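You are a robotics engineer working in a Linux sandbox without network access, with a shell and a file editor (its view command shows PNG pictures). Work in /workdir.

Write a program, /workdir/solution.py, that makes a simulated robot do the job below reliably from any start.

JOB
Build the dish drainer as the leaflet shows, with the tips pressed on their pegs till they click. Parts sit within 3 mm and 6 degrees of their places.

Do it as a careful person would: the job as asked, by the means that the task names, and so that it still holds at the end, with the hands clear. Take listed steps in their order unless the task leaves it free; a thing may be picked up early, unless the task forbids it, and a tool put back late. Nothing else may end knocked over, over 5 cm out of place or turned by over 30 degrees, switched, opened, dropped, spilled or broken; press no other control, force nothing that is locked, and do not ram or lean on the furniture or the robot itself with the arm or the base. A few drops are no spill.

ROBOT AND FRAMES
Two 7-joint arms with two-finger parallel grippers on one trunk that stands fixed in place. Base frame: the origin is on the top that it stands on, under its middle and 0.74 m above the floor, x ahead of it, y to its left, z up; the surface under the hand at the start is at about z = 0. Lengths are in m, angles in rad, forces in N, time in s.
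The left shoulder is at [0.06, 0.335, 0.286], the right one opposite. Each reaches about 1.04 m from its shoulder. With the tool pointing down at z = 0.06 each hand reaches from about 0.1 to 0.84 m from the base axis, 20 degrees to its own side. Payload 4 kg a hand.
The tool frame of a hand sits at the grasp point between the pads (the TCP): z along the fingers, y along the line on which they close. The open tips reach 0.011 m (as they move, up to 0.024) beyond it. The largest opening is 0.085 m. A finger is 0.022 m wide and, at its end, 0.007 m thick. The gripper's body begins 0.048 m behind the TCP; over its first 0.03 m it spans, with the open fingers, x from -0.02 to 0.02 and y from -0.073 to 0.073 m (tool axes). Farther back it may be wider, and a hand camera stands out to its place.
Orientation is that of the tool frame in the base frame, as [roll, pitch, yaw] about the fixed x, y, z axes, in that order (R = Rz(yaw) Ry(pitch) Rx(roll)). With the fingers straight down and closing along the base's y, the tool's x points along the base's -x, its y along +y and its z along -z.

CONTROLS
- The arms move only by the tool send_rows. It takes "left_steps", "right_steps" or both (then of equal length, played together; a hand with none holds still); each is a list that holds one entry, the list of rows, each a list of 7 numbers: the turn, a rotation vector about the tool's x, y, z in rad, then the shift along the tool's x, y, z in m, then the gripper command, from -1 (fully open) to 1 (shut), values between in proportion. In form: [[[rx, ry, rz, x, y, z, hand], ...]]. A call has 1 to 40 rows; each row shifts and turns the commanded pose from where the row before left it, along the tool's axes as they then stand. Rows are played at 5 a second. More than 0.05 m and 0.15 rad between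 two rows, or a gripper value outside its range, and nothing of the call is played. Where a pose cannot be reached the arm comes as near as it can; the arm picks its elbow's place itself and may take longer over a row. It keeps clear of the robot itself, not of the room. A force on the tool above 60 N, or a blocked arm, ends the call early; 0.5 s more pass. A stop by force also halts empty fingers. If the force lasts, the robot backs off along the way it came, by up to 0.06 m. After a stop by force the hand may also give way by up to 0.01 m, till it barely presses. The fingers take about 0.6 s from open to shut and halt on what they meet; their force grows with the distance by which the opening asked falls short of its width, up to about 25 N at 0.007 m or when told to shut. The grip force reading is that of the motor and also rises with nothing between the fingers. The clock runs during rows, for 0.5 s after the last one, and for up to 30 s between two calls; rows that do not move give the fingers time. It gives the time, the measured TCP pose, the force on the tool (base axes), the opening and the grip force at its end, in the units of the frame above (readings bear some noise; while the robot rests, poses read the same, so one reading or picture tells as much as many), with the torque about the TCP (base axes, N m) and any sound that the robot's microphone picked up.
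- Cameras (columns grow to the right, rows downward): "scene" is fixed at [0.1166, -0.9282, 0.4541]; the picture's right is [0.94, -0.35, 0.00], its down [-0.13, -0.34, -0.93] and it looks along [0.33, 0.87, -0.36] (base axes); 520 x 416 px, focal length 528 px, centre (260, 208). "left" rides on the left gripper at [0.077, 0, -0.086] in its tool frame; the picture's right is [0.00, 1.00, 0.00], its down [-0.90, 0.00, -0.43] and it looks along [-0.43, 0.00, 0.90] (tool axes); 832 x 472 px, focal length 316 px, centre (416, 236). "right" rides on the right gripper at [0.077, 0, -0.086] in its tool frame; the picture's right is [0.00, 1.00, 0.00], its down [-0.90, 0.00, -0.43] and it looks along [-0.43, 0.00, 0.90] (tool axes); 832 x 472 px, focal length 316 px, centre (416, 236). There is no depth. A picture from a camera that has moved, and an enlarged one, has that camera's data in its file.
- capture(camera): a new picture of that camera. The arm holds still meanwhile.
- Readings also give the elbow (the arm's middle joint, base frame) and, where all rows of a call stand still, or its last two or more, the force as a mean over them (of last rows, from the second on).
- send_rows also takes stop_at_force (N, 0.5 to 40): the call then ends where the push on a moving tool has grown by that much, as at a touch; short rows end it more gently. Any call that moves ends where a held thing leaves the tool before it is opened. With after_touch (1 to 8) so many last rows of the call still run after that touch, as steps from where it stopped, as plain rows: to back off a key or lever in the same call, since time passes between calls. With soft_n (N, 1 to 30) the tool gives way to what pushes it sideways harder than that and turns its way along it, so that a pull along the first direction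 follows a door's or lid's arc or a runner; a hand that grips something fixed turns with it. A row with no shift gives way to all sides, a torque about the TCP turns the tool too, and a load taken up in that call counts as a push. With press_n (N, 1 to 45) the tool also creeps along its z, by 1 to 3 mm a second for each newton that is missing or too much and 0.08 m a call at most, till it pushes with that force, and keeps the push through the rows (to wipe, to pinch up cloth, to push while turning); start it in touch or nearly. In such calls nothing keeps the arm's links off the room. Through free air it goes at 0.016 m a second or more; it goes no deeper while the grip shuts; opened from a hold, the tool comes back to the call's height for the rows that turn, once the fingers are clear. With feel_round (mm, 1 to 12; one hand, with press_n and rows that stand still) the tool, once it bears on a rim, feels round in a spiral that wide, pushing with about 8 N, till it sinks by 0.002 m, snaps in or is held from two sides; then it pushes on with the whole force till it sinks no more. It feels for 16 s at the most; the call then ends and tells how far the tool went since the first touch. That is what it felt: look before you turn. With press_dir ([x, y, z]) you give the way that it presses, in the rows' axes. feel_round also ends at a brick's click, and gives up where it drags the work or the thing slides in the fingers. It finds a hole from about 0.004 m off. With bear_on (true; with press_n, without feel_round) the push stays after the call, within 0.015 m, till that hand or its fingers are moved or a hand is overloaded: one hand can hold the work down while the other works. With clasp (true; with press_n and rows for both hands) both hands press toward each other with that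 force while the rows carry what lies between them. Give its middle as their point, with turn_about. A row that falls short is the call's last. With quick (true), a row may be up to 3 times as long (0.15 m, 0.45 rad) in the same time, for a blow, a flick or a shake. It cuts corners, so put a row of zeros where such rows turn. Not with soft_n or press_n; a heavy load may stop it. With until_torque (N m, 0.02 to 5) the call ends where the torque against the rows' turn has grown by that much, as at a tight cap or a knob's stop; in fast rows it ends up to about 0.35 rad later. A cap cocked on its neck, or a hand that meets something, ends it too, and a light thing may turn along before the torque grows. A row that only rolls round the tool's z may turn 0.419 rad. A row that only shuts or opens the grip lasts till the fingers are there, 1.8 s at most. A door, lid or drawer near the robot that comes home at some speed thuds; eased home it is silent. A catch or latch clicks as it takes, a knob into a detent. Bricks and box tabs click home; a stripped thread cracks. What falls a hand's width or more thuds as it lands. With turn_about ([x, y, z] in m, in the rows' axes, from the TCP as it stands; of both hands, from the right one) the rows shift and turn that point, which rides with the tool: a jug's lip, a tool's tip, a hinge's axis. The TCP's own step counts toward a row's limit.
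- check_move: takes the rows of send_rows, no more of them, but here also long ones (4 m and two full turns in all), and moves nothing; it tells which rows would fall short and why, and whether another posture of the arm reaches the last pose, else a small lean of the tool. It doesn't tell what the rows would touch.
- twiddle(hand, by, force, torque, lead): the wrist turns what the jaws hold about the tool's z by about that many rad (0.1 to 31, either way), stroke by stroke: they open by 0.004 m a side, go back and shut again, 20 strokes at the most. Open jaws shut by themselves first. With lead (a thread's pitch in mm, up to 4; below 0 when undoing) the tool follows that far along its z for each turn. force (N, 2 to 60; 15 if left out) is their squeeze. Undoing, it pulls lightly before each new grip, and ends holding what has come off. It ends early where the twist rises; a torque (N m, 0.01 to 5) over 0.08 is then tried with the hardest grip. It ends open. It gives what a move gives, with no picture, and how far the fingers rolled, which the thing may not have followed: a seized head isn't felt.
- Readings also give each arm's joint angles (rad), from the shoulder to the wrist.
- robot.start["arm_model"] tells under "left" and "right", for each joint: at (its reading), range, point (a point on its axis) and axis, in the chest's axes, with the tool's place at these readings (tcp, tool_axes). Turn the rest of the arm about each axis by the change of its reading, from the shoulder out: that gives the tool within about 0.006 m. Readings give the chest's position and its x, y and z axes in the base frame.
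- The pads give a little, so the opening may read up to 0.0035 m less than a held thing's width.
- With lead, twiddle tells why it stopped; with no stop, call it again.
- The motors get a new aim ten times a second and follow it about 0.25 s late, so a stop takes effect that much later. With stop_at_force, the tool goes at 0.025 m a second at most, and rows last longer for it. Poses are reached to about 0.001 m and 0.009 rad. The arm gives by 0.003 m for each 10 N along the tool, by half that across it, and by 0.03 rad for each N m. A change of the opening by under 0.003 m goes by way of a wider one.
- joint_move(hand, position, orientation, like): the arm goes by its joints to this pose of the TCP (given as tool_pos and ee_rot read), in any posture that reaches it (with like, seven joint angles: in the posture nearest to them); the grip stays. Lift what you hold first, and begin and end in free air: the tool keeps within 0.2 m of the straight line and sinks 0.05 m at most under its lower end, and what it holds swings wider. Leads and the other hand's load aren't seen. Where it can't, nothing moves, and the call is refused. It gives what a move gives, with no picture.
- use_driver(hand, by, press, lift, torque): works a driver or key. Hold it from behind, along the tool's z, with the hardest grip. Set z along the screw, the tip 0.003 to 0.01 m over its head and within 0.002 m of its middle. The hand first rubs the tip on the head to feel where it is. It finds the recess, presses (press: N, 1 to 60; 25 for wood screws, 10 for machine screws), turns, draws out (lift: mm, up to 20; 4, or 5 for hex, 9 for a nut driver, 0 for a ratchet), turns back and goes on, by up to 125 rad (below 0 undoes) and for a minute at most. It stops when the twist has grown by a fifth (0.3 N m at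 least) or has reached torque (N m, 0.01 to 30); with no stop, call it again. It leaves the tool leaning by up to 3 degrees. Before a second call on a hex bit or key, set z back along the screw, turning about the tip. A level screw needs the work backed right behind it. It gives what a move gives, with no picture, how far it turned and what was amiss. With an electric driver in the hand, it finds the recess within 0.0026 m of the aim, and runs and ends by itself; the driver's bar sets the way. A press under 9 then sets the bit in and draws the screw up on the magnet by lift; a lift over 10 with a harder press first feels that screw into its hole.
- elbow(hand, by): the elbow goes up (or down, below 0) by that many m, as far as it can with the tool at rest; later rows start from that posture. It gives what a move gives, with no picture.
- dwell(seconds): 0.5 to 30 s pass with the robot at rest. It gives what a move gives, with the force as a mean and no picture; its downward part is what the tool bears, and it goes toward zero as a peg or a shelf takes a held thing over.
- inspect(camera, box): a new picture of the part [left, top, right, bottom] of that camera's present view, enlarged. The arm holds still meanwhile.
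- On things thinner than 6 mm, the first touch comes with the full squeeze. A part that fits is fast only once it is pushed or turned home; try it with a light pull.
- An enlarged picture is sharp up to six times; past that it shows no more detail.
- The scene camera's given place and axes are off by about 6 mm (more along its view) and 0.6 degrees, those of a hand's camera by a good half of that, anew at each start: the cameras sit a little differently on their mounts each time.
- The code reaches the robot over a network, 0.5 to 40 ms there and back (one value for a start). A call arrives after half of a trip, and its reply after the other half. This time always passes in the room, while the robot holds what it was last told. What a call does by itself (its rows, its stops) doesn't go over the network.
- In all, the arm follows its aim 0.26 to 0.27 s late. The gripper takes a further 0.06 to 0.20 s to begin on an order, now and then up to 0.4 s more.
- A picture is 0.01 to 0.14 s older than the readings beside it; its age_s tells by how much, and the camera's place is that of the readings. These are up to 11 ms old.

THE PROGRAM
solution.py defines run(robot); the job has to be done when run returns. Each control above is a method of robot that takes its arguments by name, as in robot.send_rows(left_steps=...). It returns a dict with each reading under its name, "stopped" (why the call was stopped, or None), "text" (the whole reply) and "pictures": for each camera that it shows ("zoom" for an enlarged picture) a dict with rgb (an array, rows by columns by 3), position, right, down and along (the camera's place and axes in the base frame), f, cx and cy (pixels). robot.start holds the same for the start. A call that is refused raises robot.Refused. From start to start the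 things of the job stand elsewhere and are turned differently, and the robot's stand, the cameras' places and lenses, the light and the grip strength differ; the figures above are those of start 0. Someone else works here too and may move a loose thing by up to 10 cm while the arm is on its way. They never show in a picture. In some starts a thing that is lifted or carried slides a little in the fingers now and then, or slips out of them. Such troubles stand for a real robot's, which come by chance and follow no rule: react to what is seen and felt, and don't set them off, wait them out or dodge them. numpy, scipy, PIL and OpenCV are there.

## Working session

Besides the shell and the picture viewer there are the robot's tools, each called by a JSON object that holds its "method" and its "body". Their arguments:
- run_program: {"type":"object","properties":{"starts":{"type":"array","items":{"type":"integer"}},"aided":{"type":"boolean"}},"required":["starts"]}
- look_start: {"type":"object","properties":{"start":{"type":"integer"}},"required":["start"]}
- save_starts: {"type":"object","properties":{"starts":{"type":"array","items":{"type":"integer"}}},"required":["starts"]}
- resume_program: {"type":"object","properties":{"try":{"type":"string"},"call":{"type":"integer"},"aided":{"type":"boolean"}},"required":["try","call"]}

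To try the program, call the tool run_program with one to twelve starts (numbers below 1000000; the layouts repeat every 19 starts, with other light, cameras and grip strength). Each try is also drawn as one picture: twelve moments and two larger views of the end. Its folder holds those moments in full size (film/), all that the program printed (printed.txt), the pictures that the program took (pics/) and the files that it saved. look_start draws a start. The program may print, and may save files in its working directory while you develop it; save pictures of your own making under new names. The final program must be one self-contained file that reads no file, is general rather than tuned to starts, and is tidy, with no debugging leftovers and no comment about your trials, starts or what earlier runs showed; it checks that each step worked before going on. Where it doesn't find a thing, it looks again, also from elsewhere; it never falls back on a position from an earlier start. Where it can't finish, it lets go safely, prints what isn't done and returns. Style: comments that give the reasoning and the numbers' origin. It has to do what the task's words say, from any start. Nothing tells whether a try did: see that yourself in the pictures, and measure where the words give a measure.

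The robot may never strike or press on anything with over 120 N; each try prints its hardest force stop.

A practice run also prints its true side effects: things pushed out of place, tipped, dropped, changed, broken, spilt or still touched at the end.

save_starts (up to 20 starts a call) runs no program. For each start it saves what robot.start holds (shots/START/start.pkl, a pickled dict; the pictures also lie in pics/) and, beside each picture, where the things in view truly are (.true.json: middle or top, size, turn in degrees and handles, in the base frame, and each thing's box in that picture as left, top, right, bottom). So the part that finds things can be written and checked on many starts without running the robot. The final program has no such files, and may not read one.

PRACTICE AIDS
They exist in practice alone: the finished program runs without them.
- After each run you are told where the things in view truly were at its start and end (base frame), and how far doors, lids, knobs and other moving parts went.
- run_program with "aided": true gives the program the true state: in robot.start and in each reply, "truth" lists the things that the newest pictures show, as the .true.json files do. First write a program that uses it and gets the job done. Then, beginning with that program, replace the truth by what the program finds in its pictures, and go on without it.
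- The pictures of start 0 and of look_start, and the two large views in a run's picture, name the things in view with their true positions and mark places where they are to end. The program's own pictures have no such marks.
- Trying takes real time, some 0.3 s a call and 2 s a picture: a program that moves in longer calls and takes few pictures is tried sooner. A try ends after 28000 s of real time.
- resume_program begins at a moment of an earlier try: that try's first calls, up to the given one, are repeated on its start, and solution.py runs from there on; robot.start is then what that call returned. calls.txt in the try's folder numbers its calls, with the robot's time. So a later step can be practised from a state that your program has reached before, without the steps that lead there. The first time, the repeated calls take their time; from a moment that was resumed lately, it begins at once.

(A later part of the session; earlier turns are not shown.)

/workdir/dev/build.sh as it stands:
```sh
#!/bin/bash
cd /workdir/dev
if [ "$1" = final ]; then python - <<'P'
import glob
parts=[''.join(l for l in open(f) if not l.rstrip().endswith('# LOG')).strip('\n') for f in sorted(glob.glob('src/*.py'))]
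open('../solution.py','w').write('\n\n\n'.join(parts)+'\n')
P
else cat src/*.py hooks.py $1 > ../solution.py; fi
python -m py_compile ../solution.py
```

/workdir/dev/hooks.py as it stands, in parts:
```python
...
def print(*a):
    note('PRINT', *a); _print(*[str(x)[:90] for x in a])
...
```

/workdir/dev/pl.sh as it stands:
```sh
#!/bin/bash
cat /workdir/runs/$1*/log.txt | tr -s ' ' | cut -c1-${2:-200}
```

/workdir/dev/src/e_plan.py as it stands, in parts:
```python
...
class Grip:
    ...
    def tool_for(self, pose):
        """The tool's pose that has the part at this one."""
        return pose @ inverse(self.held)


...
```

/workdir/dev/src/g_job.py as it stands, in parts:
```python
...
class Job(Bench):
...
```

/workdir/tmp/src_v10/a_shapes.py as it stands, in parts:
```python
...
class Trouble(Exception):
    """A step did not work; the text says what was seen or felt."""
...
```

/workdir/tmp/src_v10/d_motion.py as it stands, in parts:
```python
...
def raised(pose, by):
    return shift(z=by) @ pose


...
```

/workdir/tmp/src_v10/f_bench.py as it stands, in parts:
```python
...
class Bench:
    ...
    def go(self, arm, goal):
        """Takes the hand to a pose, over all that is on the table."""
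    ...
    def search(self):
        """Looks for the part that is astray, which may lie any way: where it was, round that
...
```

```bash
cd /workdir; for s in 186 196 190 180; do echo "=== $s"; dev/pl.sh 031_start$s 190 | sed -n '/^rail 1/,$p' | grep -v CHECKP; done
```

```text
=== 186
rail 1
 grip left cost 0.26 site [ 0. 0. 14.] 34.0 0.0 [206.98 -60.3 26.49 180. -0. -41.58] [ 465.55 87.92 34.79 -180. -0. -90.11] 100.1
 pre-pick [ 0.18 0.34 -0.08 0. 0. -0.14]
 there? [-0.05 -0.01 -0.04 -0.02 0.34 0.01] 1.0 0.98 0.68 15 
 there? [-0.27 0.07 0.04 -0. 0.37 0.01] 1.0 0.98 0.45 16 
 closed 22.2 23.7 [0.6 0.1 0.2] [-0.12 -0.17 0.29]
 held [0.03 0. 0.18 0.01 0.4 0.12] 0.92 0.45 17 
 drainer [-0.54 0.22 -0.06] 0.53 0.06 
 held [-0.19 -0.12 0.04 0.02 -0.05 -0.05] 0.93 0.45 18 
 base tray [ 0.17 -0.29 0.05] 0.59 0.06
 sink 16 3 -> [ 0.68 0.37 14.95] [-1.4 -0.2 0. ]
 sink 3 5 -> [-0.36 0.32 3.05] [ 0.7 0.9 -0.6]
 sink -2 2.5 -> [ 0.31 0.24 -0.05] [-0.5 -0.1 -0.4]
 placed rail 1 [-0.11 -0.3 0.32 0.17 0.63 0.11] miss 0.46 0.98 0.64 
 there? [-0.11 -0.03 0.23 -0.02 0.1 -0. ] 0.97 0.95 0.65 19 
rail 2
 grip left cost 3.03 site [ 0. 0. 14.] 34.0 0.0 [228.18 285.63 28.98 180. 30. -81.75] [ 365.05 82.02 37.42 -180. 30. -90.16] 147.7
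 pre-pick [ 0.02 0.53 -0.16 -0. 0. -0.1 ]
 there? [-0.03 -0.04 -0.06 -0.13 0.11 0. ] 1.0 0.98 0.6 20 
 there? [-0.1 0.13 0.09 0.01 0.13 0.01] 1.0 0.95 0.56 21 
 closed 21.9 23.7 [-0.4 -0.1 1. ] [-1.43 -0.17 0.38]
 held [ 0.01 -0.25 0.26 0.03 0.32 -0. ] 0.96 0.56 22 
 drainer [-0.11 -0.22 0.04] 0.89 0.46 
 held [-0.12 0.17 0.06 0.03 -0.07 -0.02] 0.94 0.56 23 
 base tray [0. 0. 0.] 0.0 0.0
 sink 16 3 -> [-0.01 0.29 15.82] [ 0.5 -1. -1. ]
 sink 3 5 -> [-0.43 0.09 2.22] [ 0.6 -0.1 -0.5]
 sink -2 2.5 -> [ 0.07 0.25 -0.36] [-1. 0.3 1.2]
 placed rail 2 [-0.01 -0.29 0.05 0.13 0.26 -0.15] miss 0.32 0.93 0.59 
 there? [-0.02 -0.01 0.02 -0.02 0.01 -0. ] 0.93 0.79 0.59 24 
 drainer [-0.05 0.37 -0.17] 0.88 0.98 
PRINT done: rail 1 rail 2
=== 196
rail 1
 grip left cost 0.42 site [ 0. 0. 14.] 34.0 0.0 [147.56 -93.08 26.43 180. -0. -83.21] [464.63 88.4 34.91 180. 0. -89.93] 98.8
 pre-pick [-0.5 -0.46 0.06 -0. 0. -0.04]
 there? [-0.06 -0.08 0.23 -0.23 0.17 -0.01] 1.0 0.97 0.64 15 
 there? [-0.17 -0.06 -0.12 -0.04 -0.01 -0.02] 1.0 0.98 0.52 16 
 closed 22.4 34.4 [0.4 0.1 0.5] [ 0.93 -1.28 -0.1 ]
 held [-0.27 0.14 0.34 -0.12 0.1 0.14] 0.96 0.49 17 
 drainer [0.01 0.15 0.15] 0.52 0.07 
 held [-0.01 -0.18 -0.14 -0.02 0.06 0.02] 0.97 0.49 18 
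 base tray [0.57 0.23 0.03] 0.65 0.07
 sink 16 3 -> [-0.51 -0.18 15.48] [ 0.6 -1.4 0. ]
 sink 3 5 -> [-0.51 -0.13 3.58] [ 1.5 -2.8 1.2]
 sink -2 2.5 -> [-0.51 -0.18 -0.52] [ 0.5 -0.8 1.3]
 placed rail 1 [ 0.14 0.55 -0.2 -0.37 0.13 -0.22] miss 0.67 0.82 0.67 
 there? [ 0.01 0.1 -0.11 0.05 -0.06 0.02] 0.74 0.82 0.67 19 
rail 2
 grip left cost 2.28 site [ 0. 0. 14.] 34.0 0.0 [221.98 216.35 28.46 180. 15. -83.15] [365.05 84.62 37.03 180. 15. -89.76] 147.1
 pre-pick [-0.25 -0.72 0.21 -0. -0. 0.02]
 there? [-0.04 -0.06 0.11 -0.16 0.03 -0. ] 1.0 0.9 0.63 20 
 there? [ 0.22 0.02 -0.15 0.15 -0.14 0.01] 1.0 0.98 0.58 21 
 closed 21.9 35.4 [-0.2 -0.8 -0.1] [-0.83 -0.09 -0.26]
 held [-0.01 -0.07 0.04 -0.04 0.04 -0.14] 0.97 0.56 22 
 drainer [-0.69 0.28 -0.57] 0.92 0.48 
 held [ 0.03 0.32 0.42 -0.09 -0.13 -0.05] 0.96 0.55 23 
 base tray [0. 0. 0.] 0.0 0.0
 sink 16 3 -> [-0.07 -0.77 15.3 ] [-2.8 1. -1. ]
 sink 3 5 -> [-0.25 -1.12 3.59] [-0.9 -0.7 -0.2]
 sink -2 2.5 -> [-0.35 -1.27 0. ] [ 0.2 -0.8 -0.1]
 placed rail 2 [-1.42 -0.15 0.16 -0.27 0.02 -0.01] miss 1.42 0.79 0.6 
 there? [-0.21 -0.04 0.23 -0.14 0.12 0.01] 0.81 0.96 0.6 24 
 drainer [0.09 0.14 0.03] 0.87 1.03 
PRINT done: rail 1 rail 2
=== 190
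rail 1
 grip left cost 0.11 site [ 0. 0. 14.] 34.0 0.0 [ 164.94 -16.74 26.43 180. 0. -125.16] [464.76 88.39 34.78 180. 0. -89.88] 99.8
 pre-pick [-0.03 -0.65 -0.1 -0. 0. 0.15]
 there? [-0.02 -0.03 0.05 -0.07 0.14 -0. ] 0.99 0.97 0.68 15 
 there? [-0.1 0.15 0.04 -0.1 0.08 -0.01] 1.0 0.97 0.47 16 
 closed 22.3 28.8 [-0.9 -0.1 1.1] [-0.45 -0.67 0.67]
 held [-0.31 0.01 0.19 -0.02 0.27 0.25] 0.96 0.43 17 
 drainer [ 0.22 -0.12 0.04] 0.64 0.06 
 held [-0.02 0.12 0.47 -0.03 -0.04 -0. ] 0.96 0.43 18 
 base tray [-0.24 -0.02 -0.02] 0.67 0.06
 sink 16 3 -> [-0.18 0.08 15.31] [-0.6 -0.3 -0.3]
 sink 3 5 -> [-0.59 0.04 2.61] [ 1. 0.3 -0.1]
 sink -2 2.5 -> [-0.49 -0.12 0.21] [0.6 0.9 1.6]
 placed rail 1 [ 0.01 0.41 -0.24 -0.13 0.26 -0.01] miss 0.5 0.94 0.68 
 there? [ 0.01 0.02 -0.04 0.04 -0.01 0. ] 0.93 0.86 0.68 19 
rail 2
 grip left cost 3.82 site [-18. 0. 14.] 34.0 0.0 [ 178.81 223.96 28.99 180. 30. -108.72] [364.79 63.66 37.42 180. 30. -89.86] 146.5
 pre-pick [-0.09 -0.19 -0.01 -0. 0. 0.12]
 there? [-0.22 -0.01 0.13 -0.04 0.07 0. ] 0.93 0.91 0.55 20 
 there? [ 0.55 0.12 -0.25 -0.05 -0.12 0.01] 1.0 0.97 0.56 21 
 closed 21.9 29.0 [-0.3 -0.3 1. ] [-0.41 -1.19 -0.38]
 held [ 0.43 0.13 0.03 -0.11 0.03 0.12] 0.99 0.53 22 
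 drainer [ 0.07 0.37 -0.24] 0.93 0.49 
 held [ 0.35 -0.35 -0.11 -0.02 0.11 0.04] 0.98 0.53 23 
 base tray [0. 0. 0.] 0.0 0.01
 sink 16 3 -> [-0.34 -0.88 14.79] [ 0.8 -0.5 -1.1]
 sink 3 5 -> [-0.47 -0.68 3.49] [ 2.5 2.2 -0.1]
 sink -2 2.5 -> [-0.49 -0.73 -0.47] [-0.2 0.1 0.8]
 placed rail 2 [-1.47 0.75 -0.08 -0.08 0.12 0.17] miss 1.64 0.92 0.55 
 there? [-0.23 0.03 0.15 0.04 0.05 0.01] 0.92 0.79 0.55 24 
 drainer [ 0.04 -0.25 0.17] 0.93 1.16 
PRINT done: rail 1 rail 2
=== 180
rail 1
 grip right cost 0.08 site [ 0. 0. 14.] 34.0 0.0 [184.09 -30.7 26.43 180. -0. 178.84] [ 464.11 -111.53 35.23 -180. 0. 90.24] 114.0
 pre-pick [ 0.51 0.1 0.01 0. -0. -0.02]
 there? [ 0.01 0. 0.03 0.01 -0.05 -0. ] 1.0 0.58 0.24 15 
 there? [-0.08 -0.23 0. 0.03 0.09 -0.01] 1.0 0.52 0.17 16 
 closed 22.1 42.3 [-0.8 1.3 1.7] [ 0.2 -0.59 -0.44]
 held [ 0.25 -0.18 -0.02 0.05 0.14 -0.16] 0.96 0.48 17 
 drainer [ 0.02 -0.39 -0.06] 0.71 0.13 
 held [-0.25 -0.06 0.17 0.02 -0.09 0.04] 0.97 0.48 18 
 base tray [0.11 0.1 0.03] 0.52 0.1
 sink 16 3 -> [ 0.34 -0.07 14.93] [-0.2 -0.2 0. ]
 sink 3 5 -> [-0.09 -0.11 3.53] [-0.6 0.6 -1.2]
 sink -2 2.5 -> [-0.09 -0.16 -0.17] [1. 0.6 1.2]
 placed rail 1 [ 0.3 -0.13 -0.25 -0.22 0.16 -0.28] miss 0.43 0.96 0.67 
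 there? [ 0.01 -0.03 -0.04 -0.06 -0.01 -0. ] 0.96 0.9 0.67 19 
rail 2
 grip right cost 2.81 site [ 0. 0. 14.] 34.0 0.0 [ 140.97 -190.11 29.37 -180. 30. 28.38] [ 364.7 -106.33 37.39 -180. 30. 90.1 ] 169.5
 pre-pick [-0.65 -0.25 -0.22 0. 0. 0.01]
 there? [ 0.08 0. -0.16 0.03 0.02 -0. ] 1.0 0.98 0.58 20 
 there? [ 0.11 -0.17 -0.33 0.07 0. 0.02] 0.97 0.84 0.54 21 
 closed 21.9 42.6 [0.6 0.8 0.6] [-0.42 -0.43 -0.54]
 held [ 0.15 -0.29 -0.51 -0. -0.35 0.11] 0.99 0.4 22 
 drainer [-0.64 0.79 -0.06] 0.93 1.0 
 held [-0.05 0.1 0.07 -0.02 0.06 -0.09] 0.99 0.44 23 
 base tray [ 0.85 -0.74 0.05] 0.88 0.07
 sink 16 3 -> [ 0.32 0.14 14.38] [-0.6 0.3 0.4]
 sink 3 5 -> [0.42 0.24 3.18] [ 0. 0.7 -0.3]
 sink -2 2.5 -> [ 0.22 0.34 -0.52] [ 0.6 -0.3 0.4]
 placed rail 2 [-0.69 0.36 -0.06 0.28 0.12 0.18] miss 0.74 0.92 0.59 
 there? [-0.11 0.03 0.08 0.07 0.03 -0. ] 0.91 0.8 0.59 24 
 drainer [ 0.03 -0.23 0.07] 0.94 1.81 
PRINT done: rail 1 rail 2
```

```bash
cd /workdir; cat > dev/putback.py <<'E'


_place = Job.place
_todo = {"rail 1": [True], "rail 2": [False], "hoop 4": [True], "hoop 3": [False], "peg 1": [True], "peg 2": [False],
         "tip 1": [True], "tip 2": [False], "cup": [True, False], "divider 1": [True], "divider 2": [False]}
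def place(self, seat):
    if _todo.get(seat.name):
        grip = self.grip
        self.go(grip.arm, raised(grip.tool_for(grip.goal), seat.depth + 0.04))
        grip.may_return &= _todo[seat.name].pop(0)
        raise Trouble("TEST refusal")
    _place(self, seat)
Job.place = place
E
dev/build.sh putback.py
```

```text
(no output)
```

{"method": "run_program", "body": {"starts": [186,196,189]}}

```text
start 186: the program ran to its end; ended at 1799 s after 1127 calls; force stops 0; side effects: none; picture: runs/032_start186/film.png
truly, at the start (base frame, m): drainer rail middle [0.227, 0.292, 0.011], turned 98.0 degrees; drainer rail middle [0.207, -0.06, 0.011], turned -42.0 degrees; tall plate hoop middle [0.482, 0.348, 0.064], turned -94.0 degrees; tall plate hoop middle [0.44, 0.351, 0.064], turned -94.0 degrees; tall plate hoop middle [0.524, 0.345, 0.064], turned -94.0 degrees; low plate hoop middle [0.397, 0.354, 0.046], turned -94.0 degrees; low plate hoop middle [0.355, 0.356, 0.046], turned -94.0 degrees; glass peg middle [0.317, -0.202, 0.058], turned 79.0 degrees; glass peg middle [0.361, -0.21, 0.058], turned 79.0 degrees; glass peg middle [0.405, -0.219, 0.058], turned 79.0 degrees; cutlery cup middle [0.542, -0.387, 0.04], turned 42.0 degrees; cup divider middle [0.45, -0.227, 0.054], turned -101.0 degrees; cup divider middle [0.493, -0.235, 0.054], turned -101.0 degrees; peg tip middle [0.299, -0.32, 0.01], turned 5.0 degrees; peg tip middle [0.38, -0.343, 0.01], turned -122.0 degrees; peg tip middle [0.261, -0.377, 0.01], turned -28.0 degrees
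truly, at the end (base frame, m): drainer rail middle [0.365, 0.087, 0.019], turned 90.0 degrees; drainer rail middle [0.465, 0.089, 0.019], turned -90.0 degrees; tall plate hoop middle [0.415, 0.16, 0.064], turned 1.0 degrees; tall plate hoop middle [0.416, 0.124, 0.064], turned 1.0 degrees; tall plate hoop middle [0.416, 0.088, 0.064], turned 2.0 degrees; low plate hoop middle [0.415, 0.016, 0.046], turned 2.0 degrees; low plate hoop middle [0.416, 0.052, 0.046], turned 1.0 degrees; glass peg middle [0.353, -0.046, 0.058], turned 90.0 degrees; glass peg middle [0.415, -0.046, 0.058], turned 90.0 degrees; glass peg middle [0.477, -0.046, 0.058], turned 90.0 degrees; cutlery cup middle [0.416, -0.105, 0.048], turned 90.0 degrees; cup divider middle [0.437, -0.106, 0.058], turned -90.0 degrees; cup divider middle [0.395, -0.105, 0.058], turned -89.0 degrees; peg tip middle [0.415, -0.046, 0.105], turned 155.0 degrees; peg tip middle [0.477, -0.046, 0.105], turned -78.0 degrees; peg tip middle [0.353, -0.046, 0.105], turned 138.0 degrees
rail 1: TEST refusal
rail 2: TEST refusal
rail 2: it slipped out of the fingers
hoop 4: TEST refusal
hoop 3: TEST refusal
peg 1: TEST refusal
peg 2: TEST refusal
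tip 1: TEST refusal
tip 2: TEST refusal
cup: TEST refusal
cup: TEST refusal
divider 1: it slipped out of the fingers
divider 1: TEST refusal
divider 1: it slipped out of the fingers
divider 2: TEST refusal
The drainer is built.

start 196: the program ran to its end; ended at 1777 s after 1084 calls; force stops 0; side effects: none; picture: runs/032_start196/film.png
truly, at the start (base frame, m): drainer rail middle [0.222, 0.22, 0.011], turned -83.0 degrees; drainer rail middle [0.148, -0.094, 0.011], turned -83.0 degrees; tall plate hoop middle [0.468, 0.318, 0.064], turned -80.0 degrees; tall plate hoop middle [0.426, 0.31, 0.064], turned -80.0 degrees; tall plate hoop middle [0.509, 0.325, 0.064], turned -80.0 degrees; low plate hoop middle [0.383, 0.302, 0.046], turned -80.0 degrees; low plate hoop middle [0.342, 0.295, 0.046], turned -80.0 degrees; glass peg middle [0.306, -0.207, 0.058], turned 86.0 degrees; glass peg middle [0.351, -0.21, 0.058], turned 86.0 degrees; glass peg middle [0.396, -0.213, 0.058], turned 86.0 degrees; cutlery cup middle [0.606, -0.277, 0.04], turned 103.0 degrees; cup divider middle [0.441, -0.216, 0.054], turned -94.0 degrees; cup divider middle [0.485, -0.219, 0.054], turned -94.0 degrees; peg tip middle [0.489, -0.369, 0.01], turned 105.0 degrees; peg tip middle [0.428, -0.345, 0.01], turned 146.0 degrees; peg tip middle [0.162, -0.269, 0.01], turned -40.0 degrees
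truly, at the end (base frame, m): drainer rail middle [0.364, 0.088, 0.019], turned -90.0 degrees; drainer rail middle [0.464, 0.089, 0.019], turned -90.0 degrees; tall plate hoop middle [0.414, 0.16, 0.064], turned 2.0 degrees; tall plate hoop middle [0.415, 0.088, 0.064], turned 1.0 degrees; tall plate hoop middle [0.414, 0.124, 0.064], turned 1.0 degrees; low plate hoop middle [0.414, 0.016, 0.046], turned 1.0 degrees; low plate hoop middle [0.415, 0.052, 0.046], turned 1.0 degrees; glass peg middle [0.353, -0.046, 0.058], turned 105.0 degrees; glass peg middle [0.415, -0.046, 0.058], turned 135.0 degrees; glass peg middle [0.477, -0.046, 0.058], turned 91.0 degrees; cutlery cup middle [0.415, -0.105, 0.048], turned 91.0 degrees; cup divider middle [0.435, -0.104, 0.058], turned -89.0 degrees; cup divider middle [0.394, -0.104, 0.058], turned -89.0 degrees; peg tip middle [0.477, -0.046, 0.105], turned 149.0 degrees; peg tip middle [0.415, -0.046, 0.105], turned 176.0 degrees; peg tip middle [0.353, -0.046, 0.105], turned 95.0 degrees
rail 1: TEST refusal
rail 2: TEST refusal
hoop 4: TEST refusal
hoop 3: TEST refusal
peg 1: TEST refusal
peg 2: TEST refusal
tip 1: TEST refusal
tip 2: TEST refusal
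cup: TEST refusal
cup: TEST refusal
cup: it is not between the fingers
divider 1: TEST refusal
divider 2: TEST refusal
The drainer is built.

start 189: the program ran to its end; ended at 1873 s after 1167 calls; force stops 0; side effects: none; picture: runs/032_start189/film.png
truly, at the start (base frame, m): drainer rail middle [0.18, 0.127, 0.011], turned -33.0 degrees; drainer rail middle [0.156, -0.087, 0.011], turned 161.0 degrees; tall plate hoop middle [0.392, 0.299, 0.064], turned -88.0 degrees; tall plate hoop middle [0.35, 0.297, 0.064], turned -88.0 degrees; tall plate hoop middle [0.434, 0.3, 0.064], turned -88.0 degrees; low plate hoop middle [0.307, 0.296, 0.046], turned -88.0 degrees; low plate hoop middle [0.265, 0.294, 0.046], turned -88.0 degrees; glass peg middle [0.29, -0.265, 0.058], turned 73.0 degrees; glass peg middle [0.333, -0.279, 0.058], turned 73.0 degrees; glass peg middle [0.376, -0.292, 0.058], turned 73.0 degrees; cutlery cup middle [0.484, -0.454, 0.04], turned 132.0 degrees; cup divider middle [0.42, -0.305, 0.054], turned -107.0 degrees; cup divider middle [0.462, -0.317, 0.054], turned -107.0 degrees; peg tip middle [0.269, -0.418, 0.01], turned 115.0 degrees; peg tip middle [0.601, -0.283, 0.01], turned -62.0 degrees; peg tip middle [0.162, -0.226, 0.01], turned 114.0 degrees
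truly, at the end (base frame, m): drainer rail middle [0.366, 0.037, 0.019], turned -90.0 degrees; drainer rail middle [0.466, 0.038, 0.019], turned -90.0 degrees; tall plate hoop middle [0.416, 0.038, 0.064], turned -179.0 degrees; tall plate hoop middle [0.415, 0.11, 0.064], turned 1.0 degrees; tall plate hoop middle [0.416, 0.074, 0.064], turned 1.0 degrees; low plate hoop middle [0.416, -0.034, 0.046], turned 1.0 degrees; low plate hoop middle [0.416, 0.002, 0.046], turned -179.0 degrees; glass peg middle [0.353, -0.096, 0.058], turned 165.0 degrees; glass peg middle [0.415, -0.097, 0.058], turned 88.0 degrees; glass peg middle [0.477, -0.096, 0.058], turned 91.0 degrees; cutlery cup middle [0.416, -0.155, 0.048], turned 90.0 degrees; cup divider middle [0.437, -0.155, 0.058], turned -90.0 degrees; cup divider middle [0.395, -0.154, 0.058], turned -90.0 degrees; peg tip middle [0.415, -0.097, 0.105], turned -79.0 degrees; peg tip middle [0.477, -0.096, 0.105], turned -62.0 degrees; peg tip middle [0.353, -0.096, 0.105], turned -155.0 degrees
rail 1: TEST refusal
rail 2: TEST refusal
hoop 4: TEST refusal
hoop 3: TEST refusal
peg 1: TEST refusal
peg 2: TEST refusal
tip 1: TEST refusal
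tip 2: TEST refusal
cup: TEST refusal
cup: TEST refusal
divider 1: TEST refusal
divider 2: TEST refusal
divider 2: it does not go in
The drainer is built.
```

```bash
cd /workdir; for s in 186 196 189; do echo "=== $s"; dev/pl.sh 032_start$s 170 | grep -E '!!|PRINT|put back|leads to|^(rail|hoop|peg|tip|cup|divider)' | grep -v 'TEST' ; done | cut -c1-150
```

```text
=== 186
rail 1
 put back 1 0.21 [207. -60.49 0.1 0. 0. 138.22]
rail 2
 put back 36 1.26 [200. -0.28 0. 0. 0. 38.09]
 DROPPED !! [198.04 0.59 54.72 -0.18 -0.08 37.92] 0.0 235.1
PRINT rail 2: it slipped out of the fingers
hoop 4
 put back 1 0.15 [354.98 356.19 8.13 -0.04 0. 86.16]
 held [-0.23 0.13 0.58 4.19 0.46 -0.21] 0.75 0.24 57 !!
hoop 3
 put back 36 0.15 [198.87 26.86 -0.17 1.56 -0. 26. ]
 leads to hand
 held [-0.42 0.18 0.13 4.75 -0.94 -0.25] 0.59 0.44 76 !!
hoop 2
hoop 1
hoop 5
peg 1
 put back 1 0.0 [ 405.88 -218.22 7.97 0. -0. -70.77]
peg 2
 put back 36 0.02 [225. -0.28 0. 0. -0. -40.75]
peg 3
tip 1
 put back 1 0.0 [ 380.09 -342.66 -0.13 -0. -0. -90. ]
 held [ 2.35 0.18 -2.95 0.02 5.91 -0. ] 0.95 0.05 145 !!
 held [ 2.75 0.21 -2.28 0.01 6.66 -0. ] 0.68 0.08 154 !!
tip 2
 there? [-0.57 -0.37 0.05 0.06 -0.05 -0.03] 0.54 0.49 0.08 157 !!
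 put back 36 0.62 [225. -0.28 0. 0. -0. 0. ]
 by joints !! [ 0.23 0.6 -1.67 1.77 0.6 1.46 1.22]
tip 3
cup
 put back 1 0.22 [ 541.74 -386.52 -0.02 0. -0. 131.39]
 put back 36 0.07 [ 350.3 -375.21 0.4 0.38 0.23 -108.87]
 by joints !! [-1.07 0.74 -1.77 2.17 0.77 1.25 0.91]
divider 1
 DROPPED !! [ 489.98 -233.79 42.87 -0.21 -0.11 -101.1 ] 0.0 1446.0
PRINT divider 1: it slipped out of the fingers
 put back 1 0.04 [ 488.36 -233.82 8. -0. 0. -101.16]
 held [ 0.46 -0.11 -2.65 0.19 -0.98 -0.16] 0.9 0.1 209 !!
 DROPPED !! [ 490.76 -231.67 42.3 -0.09 -0.11 -100.99] 0.0 1557.3
PRINT divider 1: it slipped out of the fingers
divider 2
 put back 36 0.02 [225. -0.28 0. 0. 0. -11.31]
 by joints !! [ 0.2 0.5 -1.59 1.76 0.5 1.41 1.34]
 leads to hand
PRINT The drainer is built.
=== 196
rail 1
 put back 1 0.38 [147.95 -93.66 0.15 0. 0. 96.69]
rail 2
 put back 36 0.69 [200. -0.45 0. 0. 0. 66.81]
hoop 4
 put back 1 0.36 [342.25 295.1 8.15 -0.01 0. 100.05]
hoop 3
 put back 36 0.17 [199.76 1.09 -0.17 1.64 0. 10.17]
 held [ 0.46 -0.09 -2.47 -0.21 -1.6 0.08] 0.83 0.26 65 !!
 leads to hand
 there? [-0.17 0.17 0.4 -0.23 0.28 0.45] 0.6 0.38 0.48 73 !!
 held [ 1.64 0.42 -5.85 -2.1 -0.9 -0.5 ] 0.97 0.32 75 !!
hoop 2
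 placed hoop 2 [-0.07 0.36 -0.32 1.58 0.13 0.43] miss 2.54 0.93 0.31 !!
 placed hoop 2 [-0.35 0.29 -0.41 1.54 -0.04 0.35] miss 2.59 0.93 0.3 !!
hoop 1
 placed hoop 1 [-0.08 0.04 -0.24 1.65 0.21 0.53] miss 2.91 0.88 0.31 !!
 placed hoop 1 [-0.1 0.04 -0.25 1.65 0.2 0.54] miss 2.91 0.88 0.31 !!
hoop 5
peg 1
 put back 1 0.01 [ 396.21 -213. 8.11 0. 0. -64.05]
peg 2
 put back 36 0.01 [225. -0.45 0. 0. 0. -34.34]
 by joints !! [ 0.14 0.92 -1.54 1.85 0.68 1.29 1.36]
peg 3
tip 1
 put back 1 0.01 [ 489.84 -368.5 -0.09 -0. -0. -90. ]
tip 2
 put back 36 0.02 [225. -0.45 0. -0. -0. -15. ]
tip 3
 held [ 1.14 0.07 -0.7 0.02 6.48 0. ] 0.8 0.05 173 !!
cup
 put back 1 0.13 [ 606.52 -276.54 0.14 0. -0. -166.68]
 put back 36 0.08 [ 374.56 -375.28 0.35 -0.67 0.05 -106.83]
 by joints !! [-1.18 0.56 -1.84 1.89 0.54 1.44 1.18]
 there? [-1.08 1.11 -0.09 -0.85 -0.22 -0.73] 0.1 0.07 0.68 194 !!
PRINT cup: it is not between the fingers
divider 1
 put back 1 0.03 [ 485.79 -216.46 8.08 -0. 0. -94.28]
divider 2
 put back 36 0.01 [225. -0.45 0. -0. 0. -34.41]
 by joints !! [ 0.21 0.56 -1.64 1.76 0.56 1.44 1.26]
 leads to hand
 on the rim !!
 stuck !!
 stuck !!
 stuck !!
 again !! None
 on the rim !!
PRINT The drainer is built.
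=== 189
rail 1
 put back 1 0.26 [156.25 -87.33 0.24 -0. -0. -19.38]
rail 2
 put back 36 0.02 [ 325. -499.44 0. -0. 0. -122.8 ]
hoop 4
 put back 1 1.49 [264.75 294.1 8.16 0.04 -0. 91.96]
hoop 3
 put back 36 0.16 [547.26 300.52 -0.17 1.59 -0. 92.04]
 leads to hand
hoop 2
hoop 1
 placed hoop 1 [ 0.13 1.14 -0.12 4.7 0.12 -0.04] miss 4.79 0.94 0.33 !!
 placed hoop 1 [ 0.08 1.24 -0.14 4.68 0.06 -0.09] miss 4.67 0.94 0.33 !!
hoop 5
peg 1
 put back 1 0.01 [ 377.35 -291.9 8.02 0. 0. -76.86]
peg 2
 put back 36 0.01 [ 375. -399.44 0. 0. 0. -106.93]
 by joints !! [-1.09 0.71 -1.6 2.13 0.78 1.16 1.01]
peg 3
tip 1
 there? [ 0.15 0.22 0.1 0.14 -0.07 -0.03] 0.47 0.43 0.07 144 !!
 put back 1 0.61 [ 601.39 -282.91 0.05 0. -0. -90. ]
tip 2
 there? [ 0.25 -0.15 -0.1 0. 0.02 -0.01] 0.63 0.47 0.08 157 !!
 put back 36 0.6 [225. 0.56 0. 0. -0. -15. ]
 held [ 2.29 -0.11 -0.26 0.01 -0.76 -0. ] 0.71 0.07 158 !!
 by joints !! [ 0.22 0.45 -1.5 1.75 0.46 1.38 1.4 ]
tip 3
cup
 put back 1 0.05 [ 484.2 -453.89 -0.06 0. 0. -137.73]
 put back 36 0.04 [199.86 0.32 0.26 -0.39 0.09 -17.52]
 by joints !! [ 0.23 0.45 -1.56 1.78 0.46 1.37 1.37]
 on the rim !!
divider 1
 put back 1 0.03 [ 464.61 -317.67 7.95 0. 0. -106.86]
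divider 2
 put back 36 0.0 [ 375. -424.44 0. 0. 0. -106.27]
 leads to hand
 stuck !!
 stuck !!
 stuck !!
 again !! None
 on the rim !!
 stuck !!
 stuck !!
 stuck !!
 again !! None
 stuck !!
 stuck !!
 stuck !!
 again !! None
 stuck !!
 stuck !!
 stuck !!
 again !! None
 stuck !!
 stuck !!
 stuck !!
 again !! None
 on the rim !!
 stuck !!
 stuck !!
 stuck !!
 again !! None
PRINT divider 2: it does not go in
 put back 36 0.04 [225. 0.56 0. -0. 0. 30.47]
 leads to hand
 held [-2.06 0.22 0.53 0.42 -0.82 0.62] 0.94 0.12 251 !!
PRINT The drainer is built.
```

```bash
cd /workdir; dev/pl.sh 032_start189 170 | sed -n '/^divider 2/,$p' | grep -v -E 'CHECKP|settle|there\?' | sed -n 1,100p; echo ======; dev/pl.sh 032_start196 170 | sed -n '/^divider 2/,$p' | grep -v -E 'CHECKP|settle|there\?' | sed -n 10,50p
```

```text
divider 2
 grip right cost 0.08 site [ 0. 0. 80.] 16.0 0.0 [ 423.73 -306.69 97.57 180. -0. 73.71] [ 437.69 -155.23 101.16 180. 0. 90.47] 1508.8
 holder [ 0.41 -0.13 0.02] 0.95 0.47 
 pre-pick [-0.68 -0.62 -0. -0. 0. 0.02]
 closed 3.9 23.6 [-0.3 0. -0.5] [-0.03 -0.24 -0.37]
 holder [-0.23 -0.02 0.05] 0.88 0.47 
PRINT divider 2: TEST refusal
 put back 36 0.0 [ 375. -424.44 0. 0. 0. -106.27]
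 held [0.19 0.22 0.55 0.1 0.03 0.07] 0.79 0.14 218 
 sink -2 3 -> [-0.68 0.46 0.4 ] [-0.8 0.7 0.6]
 leads to hand
 grip right cost 10.8 site [ 0. 0. 40.] 54.0 0.0 [ 425.58 -438.33 20.81 -180. 0. -16.26] [ 400. -17.68 229.2 -180. 45. -90. ] 1566.9
 pre-pick [-0.11 0.41 1.28 -0. 0. 0. ]
 closed 42.5 26.6 [-1.2 2. 4.9] [1.63 0.97 1.18]
 held [ 0.4 -0.51 0.26 0.14 0.27 0.56] 0.87 0.18 227 
 taker left cost 6.3 site [ 0. 0. 80.] [400.22 33.05 249.05 134.42 -0.36 0.25] [ 437.69 -155.23 101.16 -180. -0. -89.53] 1591.7
 held [-0.98 0.24 -0.83 -0.6 -0.96 0.68] 0.95 0.13 228 
 closed 4.1 22.8 [ 0.6 -1.1 0.7] [-0.19 0.15 -0.95]
 held [-0.34 -0.19 0.5 0.52 -0.1 1. ] 0.63 0.12 229 
 drainer [ 0.56 0.9 -0.1 ] 0.77 2.01 
 held [ 0.13 0.17 0.04 -0.09 -0.17 0.04] 0.7 0.13 230 
 held [ 0.17 0.13 -0.05 -0.01 0.18 0.56] 0.8 0.12 230 
 base cup [ 0.04 0.29 359.71] 0.75 0.86
 sink 72 3 -> [ 0.29 -0.57 71.39] [0.3 0.2 0.1]
 sink 3 5 -> [ 0.29 -1.07 70.49] [-0.5 1.1 1.6]
 stuck !!
 sink 3 5 -> [ 0.84 -1.13 70.49] [0.3 0.5 2.2]
 stuck !!
 sink 3 5 -> [ 0.26 -0.93 70.59] [-0.2 -0.5 0.3]
 stuck !!
 again !! None
 held [-0.03 -0.01 0.06 0.11 0.05 0.09] 0.76 0.12 231 
 drainer [ 0.19 -0.47 0.03] 0.86 2.05 
 held [ 0.06 0.21 -0.13 -0.05 -0.21 -0. ] 0.8 0.12 232 
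 base cup [-0.14 -0.06 -0.15] 0.75 0.85
 sink 72 3 -> [ 0.49 -0.98 76.63] [-0.7 1.3 0.3]
 on the rim !!
 STOPPED stopped in row 2 (left hand): it sank and bears again, or is held from two sides; the commanded pose
 sink 72 3 -> [ 1.09 0.32 70.33] [-1. 0.4 0.9]
 sink 3 5 -> [ 1.09 0.22 70.33] [-0.3 -0.4 1.4]
 stuck !!
 sink 3 5 -> [ 0.99 -0.48 70.33] [0.4 0.4 1.5]
 stuck !!
 sink 3 5 -> [ 0.99 -0.68 70.33] [ 1. -0.1 0.8]
 stuck !!
 again !! None
 held [ 0.05 0.06 0.11 -0.07 0.15 -0.01] 0.69 0.12 233 
 drainer [-0.08 -0.37 0.01] 0.85 2.06 
 held [-0.05 -0.11 0.1 -0.21 -0.01 0.24] 0.66 0.12 234 
 held [-0.25 0.04 0.22 -0.09 -0.08 0.36] 0.71 0.12 234 
 base cup [ 0.39 -0. 0.06] 0.74 0.85
 sink 72 3 -> [-1.05 0.01 71.15] [-0.6 -0.1 -0.2]
 sink 3 5 -> [-0.95 -0.19 70.35] [ 0.1 -0.8 0.1]
 stuck !!
 sink 3 5 -> [-0.65 -0.19 70.35] [-0.3 0.3 0.2]
 stuck !!
 sink 3 5 -> [-0.65 -0.39 70.35] [0. 0.5 2.3]
 stuck !!
 again !! None
 held [ 0.17 0.27 -0.05 0.23 -0.01 -0.26] 0.7 0.12 235 
 drainer [-0.02 0.11 -0.13] 0.85 2.05 
 held [-0.31 -0.22 -0.3 -0.21 -0.15 0.2 ] 0.74 0.12 236 
 base cup [ 0.08 -0.55 0.01] 0.77 0.85
 sink 72 3 -> [ 1.85 -0.12 71.11] [ 0. 0.8 -0.4]
 sink 3 5 -> [ 1.65 -0.59 70.31] [-0.1 0.1 1. ]
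 stuck !!
 sink 3 5 -> [ 2.05 -0.79 70.31] [-0.4 0.4 0.7]
 stuck !!
 sink 3 5 -> [ 2.04 -0.89 70.31] [-1.3 0. -0.6]
 stuck !!
 again !! None
 held [0.16 0.1 0.48 0.09 0.06 0.07] 0.69 0.12 237 
 drainer [ 0.22 -0.09 0.01] 0.83 2.09 
 held [ 0.05 0.03 0.03 -0.07 -0.12 0.05] 0.73 0.12 238 
 base cup [-0.05 -0.07 0.01] 0.73 0.85
 sink 72 3 -> [-0.45 1.01 70.81] [-0.5 -0.6 0. ]
 sink 3 5 -> [-0.52 0.82 70.61] [-0.9 0.3 1.2]
 stuck !!
 sink 3 5 -> [-0.52 0.62 70.61] [ 1. -0.2 0.2]
 stuck !!
 sink 3 5 -> [-0.76 0.98 70.72] [-0.6 1.1 1.2]
 stuck !!
 again !! None
 held [ 0.01 0.06 -0.11 0.13 -0.19 -0.18] 0.73 0.12 239 
 drainer [-0.54 1.21 -0.14] 0.75 2.07 
 held [-0.3 -0.13 -0.19 -0.15 -0.03 0.1 ] 0.73 0.12 240 
 base cup [ 0.34 -0.59 0.22] 0.75 0.86
 sink 72 3 -> [-0.32 -1.02 76.61] [0.4 0.5 1.1]
 on the rim !!
 STOPPED stopped in row 2 (left hand): it sank and bears again, or is held from two sides; the commanded pose
 sink 72 3 -> [-1.12 1.18 70.51] [1.2 0.4 1.1]
 sink 3 5 -> [-1.21 0.99 70.52] [0.1 1.6 1.3]
 stuck !!
 sink 3 5 -> [-0.91 0.69 70.62] [0.5 0.1 1. ]
 stuck !!
 sink 3 5 -> [-0.9 0.57 70.61] [0.1 0.2 1.1]
 stuck !!
 again !! None
PRINT divider 2: it does not go in
 put back 36 0.04 [225. 0.56 0. -0. 0. 30.47]
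======
 sink -2 3 -> [-0.01 0.51 -0.42] [-0.1 0. 0.5]
 by joints !! [ 0.21 0.56 -1.64 1.76 0.56 1.44 1.26]
 leads to hand
 grip left cost 9.21 site [ 0. 0. 40.] 54.0 0.0 [ 196.37 -42.59 20.81 -180. 0. -123.63] [400. 17.68 229.2 180. 45. 90. ] 1642.4
 pre-pick [ 0.67 0.26 -0.23 -0. 0.02 0. ]
 closed 42.4 34.4 [-0.4 -0.1 4.7] [ 0.43 -0.79 1.13]
 held [-0.4 -0.42 -0.84 0.02 0.37 -0.02] 0.97 0.21 237 
 taker right cost 4.78 site [ 0. 0. 80.] [ 398.61 -30.79 250.07 -134.55 -0.22 -0.21] [ 435.69 -104.73 101.15 -180. -0. 90.17] 1677.5
 held [-1.15 0.17 1.51 0.03 -0.11 0.36] 0.91 0.13 238 
 closed 4.1 30.8 [ 0.4 -1.5 0.1] [-0.4 -0.66 0.29]
 held [-0.08 -0.08 0.12 -0.02 -0.12 -0.19] 0.82 0.15 239 
 drainer [-0.1 0.34 -0.12] 0.72 1.77 
 held [-0.05 0.16 0.11 -0.01 -0.13 -0.1 ] 0.83 0.15 240 
 base cup [0.13 0.19 0.09] 0.74 0.85
 sink 72 3 -> [-0.29 0.37 75.64] [-1. 0.1 0.2]
 on the rim !!
 STOPPED stopped in row 2 (right hand): it sank and bears again, or is held from two sides; the commanded pos
 sink 72 3 -> [ 0.32 -1.52 70.14] [0. 0. 1.1]
 sink 3 5 -> [ 0.62 -1.3 70.14] [-0.8 0.5 0.8]
 stuck !!
 sink 3 5 -> [ 0.48 -1.46 70.04] [-0.1 -0.3 0.1]
 stuck !!
 sink 3 5 -> [-0.28 -1.79 69.53] [ 0.6 -0.8 -0.2]
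 stuck !!
 again !! None
 held [-0.04 0. 0.01 -0.01 0. -0.06] 0.82 0.15 241 
 drainer [ 0.24 -0.19 -0.14] 0.68 1.75 
 held [-0.07 0.09 0.16 -0. -0.09 -0.04] 0.83 0.15 242 
 base cup [-0.17 -0.05 0.09] 0.72 0.85
 sink 72 3 -> [ 0.18 -0.13 75.71] [0.7 0.8 0.1]
 on the rim !!
 sink 72 3 -> [-0.6 0.07 2.41] [-0.2 -0.5 0. ]
 sink 3 5 -> [-0.6 0.07 2.41] [-0.2 -0.5 0. ]
 sink -2 2.5 -> [-0.32 0.17 0.21] [-0.5 1.2 0.9]
 placed divider 2 [-0.25 -0.35 -0.1 -0.15 -0.35 0.74] miss 0.58 1.0 0.11 
 drainer [0.5 0.19 0.03] 0.76 3.71 
 drainer [-0.28 -0.15 0.01] 0.84 3.53 
 drainer [0.14 0.45 0.05] 0.73 3.18 
 placed hoop 4 [-0.12 0.33 0.67 -0.18 0.02 0.46] miss 0.88 0.91 0.93 
 placed hoop 3 [-0.72 0.37 0.42 -0.1 -0.01 0.46] miss 1.01 0.91 1.08 
 placed hoop 2 [-0.07 0.08 0.37 -0.28 0.19 0.48] miss 0.69 0.85 1.07 
```

```bash
cd /workdir; cat dev/ut.py | head -40; python - <<'E'
import glob,re,numpy as np
# per divider placing: summed roll and yaw of the held fits before the first sink, and what came of it
for f in sorted(glob.glob('/workdir/runs/02[234]_start*/log.txt')+glob.glob('/workdir/runs/032_start*/log.txt')):
    cur=None; out=[]
    for l in open(f):
        l=re.sub(' +',' ',l)
        if re.match(r'(rail|hoop|peg|tip|cup|divider)',l): cur=l.strip(); acc=None
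        if not cur or not cur.startswith('divider'): continue
        if l.startswith(' closed'): acc=np.zeros(6); sunk=False
        if l.startswith(' held') and acc is not None and not sunk: acc+=np.array(re.search(r'\[(.*?)\]',l)[1].split(),float)
        if l.startswith(' sink 72') and not sunk: sunk=True; out.append(f'y{acc[1]:+.1f} roll{acc[3]:+.1f} yaw{acc[5]:+.1f} ')
        if 'on the rim' in l: out[-1]+='R'
        if 'stuck' in l: out[-1]+='s'
    print(f[14:26],' | '.join(out))
E
```

```text
import pickle,numpy as np,glob,cv2
from PIL import Image
def ld(run,n):
    return pickle.load(open(glob.glob(f'/workdir/runs/{run}*/{n}.pkl')[0],'rb'))
def sheet(ims,name,cols=2,scale=1):
    ims=[np.ascontiguousarray(i) for i in ims]
    h=max(i.shape[0] for i in ims); w=max(i.shape[1] for i in ims)
    ims=[np.pad(i,((0,h-i.shape[0]),(0,w-i.shape[1]),(0,0))) for i in ims]
    while len(ims)%cols: ims.append(np.zeros_like(ims[0]))
    im=np.vstack([np.hstack(ims[i:i+cols]) for i in range(0,len(ims),cols)])
    if scale!=1: im=cv2.resize(im,None,fx=scale,fy=scale,interpolation=cv2.INTER_AREA)
    Image.fromarray(im).save(f'/workdir/tmp/{name}.png')
def back(p,uv,z):
    d=p['along']+p['right']*(uv[0]-p['cx'])/p['f']+p['down']*(uv[1]-p['cy'])/p['f']
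    return p['position']+d*(z-p['position'][2])/d[2]
def lib(*parts):
    ns={}
    exec(''.join(open(f).read() for f in sorted(glob.glob('/workdir/dev/src/*.py')) if not parts or f.split('/')[-1][0] in parts),ns)
    return ns
def loadview(ns,path,cal=True):
    d=pickle.load(open(path,'rb')); v=ns['View'].__new__(ns['View'])
    v.rgb=cv2.imdecode(d['jpg'],1).astype(np.float32); v.size=np.array(v.rgb.shape[1::-1]); v.stated=d['stated']; v.stated_focal=d['f']; v.centre=d['centre']
    v.lens=ns['Lens']()
    if cal: v.lens.offset=d['offset']; v.lens.scale=d['scale']
    v.tool=d['tool']; v.fingers=ns['Thing']('fingers',v.tool,ns['finger_shape'](round(d['opening']*1000))); v.slopes={}; v.side=d['side']; v.tag=d['tag']; v.opening=d['opening']
    return v
def overlay(ns,v,things,others=(),fingers=False):
    im=v.rgb.astype(np.uint8).copy()
    for t in things:
        cover=ns['shadows'](v,[o for o in list(things)+list(others) if o is not t]+[v.fingers])
        for look,(P,n) in ns['outline'](v,t,cover,3).items():
            for q in v.project(P): im[int(round(q[1])),int(round(q[0]))]=(255,0,0)
    if fingers:
        for s in ns['shadows'](v,[v.fingers]): cv2.polylines(im,[s.pixels.clip(-5000,5000).astype(np.int32)],True,(0,255,0))
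    return im
def rundir(run): return glob.glob(f'/workdir/runs/{run}*')[0]
def fits(run):
    f=open(rundir(run)+'/fits.pkl','rb'); out=[]
    while True:
        try: out.append(pickle.load(f))
022_start141 y-0.7 roll+0.1 yaw-0.0  | y-0.7 roll+0.1 yaw-0.1 
022_start142 y-0.7 roll-0.2 yaw+0.4  | y-0.6 roll-0.1 yaw+0.5 ss
022_start143 y-0.4 roll-0.1 yaw+0.0  | y-0.3 roll-0.1 yaw+0.1 
022_start144 y+0.0 roll+0.0 yaw+0.2  | y+0.1 roll+0.1 yaw+0.3 
022_start145 y-0.7 roll-0.2 yaw+0.2  | y-0.6 roll-0.0 yaw+0.0 
022_start146 y-0.5 roll+0.1 yaw+0.1  | y-0.6 roll+0.1 yaw+0.2 
022_start147 y-0.2 roll-0.0 yaw+0.3  | y-0.4 roll-1.0 yaw+0.4 ssssssssssssssssss | y-0.4 roll-0.1 yaw+0.1 
022_start148 y-0.5 roll-0.1 yaw+0.5  | y-0.7 roll-0.1 yaw+0.6 
022_start149 y+0.2 roll+0.1 yaw+0.3  | y+0.4 roll+0.0 yaw+0.3 ssss
022_start150 y+0.0 roll-0.1 yaw-0.3  | y-0.2 roll-0.1 yaw-0.3 
022_start151 y-0.3 roll-0.2 yaw-0.1  | y-0.1 roll-0.1 yaw-0.2 
022_start152 y-0.1 roll-0.0 yaw-0.1 s | y-0.2 roll+0.0 yaw+0.1 
023_start153 y-0.3 roll+0.0 yaw-0.1  | y-0.1 roll+0.0 yaw+0.2 
023_start154 y-0.2 roll+0.1 yaw-0.2  | y-0.5 roll+0.1 yaw-0.2 
023_start155 y-0.6 roll+0.2 yaw-0.2  | y-0.4 roll+0.1 yaw+0.0 
023_start156 y+0.5 roll-0.1 yaw-0.1  | y+0.4 roll-0.2 yaw-0.0 
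023_start157 y-0.6 roll+0.0 yaw-0.2  | y+0.0 roll-0.4 yaw-0.3 ssssssssssssssssss | y-0.3 roll+0.0 yaw+0.1 
023_start158 y-0.6 roll-0.1 yaw+0.1  | y-0.3 roll-0.0 yaw+0.3 
023_start159 y+0.1 roll+0.0 yaw+0.1  | y-0.1 roll+0.1 yaw+0.0 
023_start160 y+0.0 roll-0.1 yaw-0.1  | y-0.4 roll-0.2 yaw-0.2 
023_start161 y+0.5 roll+0.1 yaw+0.2  | y+0.3 roll+0.1 yaw+0.2 
023_start162 y-0.1 roll-0.1 yaw+0.2  | y-0.2 roll-0.1 yaw+0.3 
023_start163 y-0.5 roll+0.0 yaw+0.0  | y+0.1 roll-0.1 yaw+0.0 
023_start164 y-0.6 roll-0.0 yaw-0.2  | y-0.8 roll-0.1 yaw-0.2 s
024_start165 y+0.1 roll+0.0 yaw+0.2  | y+0.1 roll+0.1 yaw+0.1 
024_start166 y-0.1 roll+0.1 yaw-0.1  | y-0.1 roll+0.1 yaw-0.0 
024_start167 y-0.2 roll+0.1 yaw-0.2  | y+0.3 roll+0.2 yaw-0.2 
024_start168 
024_start169 y+0.1 roll+0.2 yaw-0.2  | y-0.2 roll+0.0 yaw-0.1 
024_start170 y+0.6 roll+0.0 yaw+1.0  | y+0.4 roll+0.0 yaw+1.1 R
024_start172 y-0.2 roll+0.1 yaw-0.1  | y-0.3 roll+0.0 yaw-0.1 
024_start173 y+0.5 roll+0.3 yaw+0.4  | y+0.3 roll+0.3 yaw+0.2 
032_start186 y-0.2 roll+0.1 yaw-1.2  | y-0.0 roll+0.1 yaw-0.3 
032_start189 y+0.2 roll+0.1 yaw-0.0  | y+0.1 roll+0.4 yaw+1.6 sssRssssssssssssRsss | y+0.2 roll+0.1 yaw-0.1 
032_start196 y+0.1 roll-0.1 yaw-0.2  | y+0.1 roll-0.0 yaw-0.3 RsssR
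```

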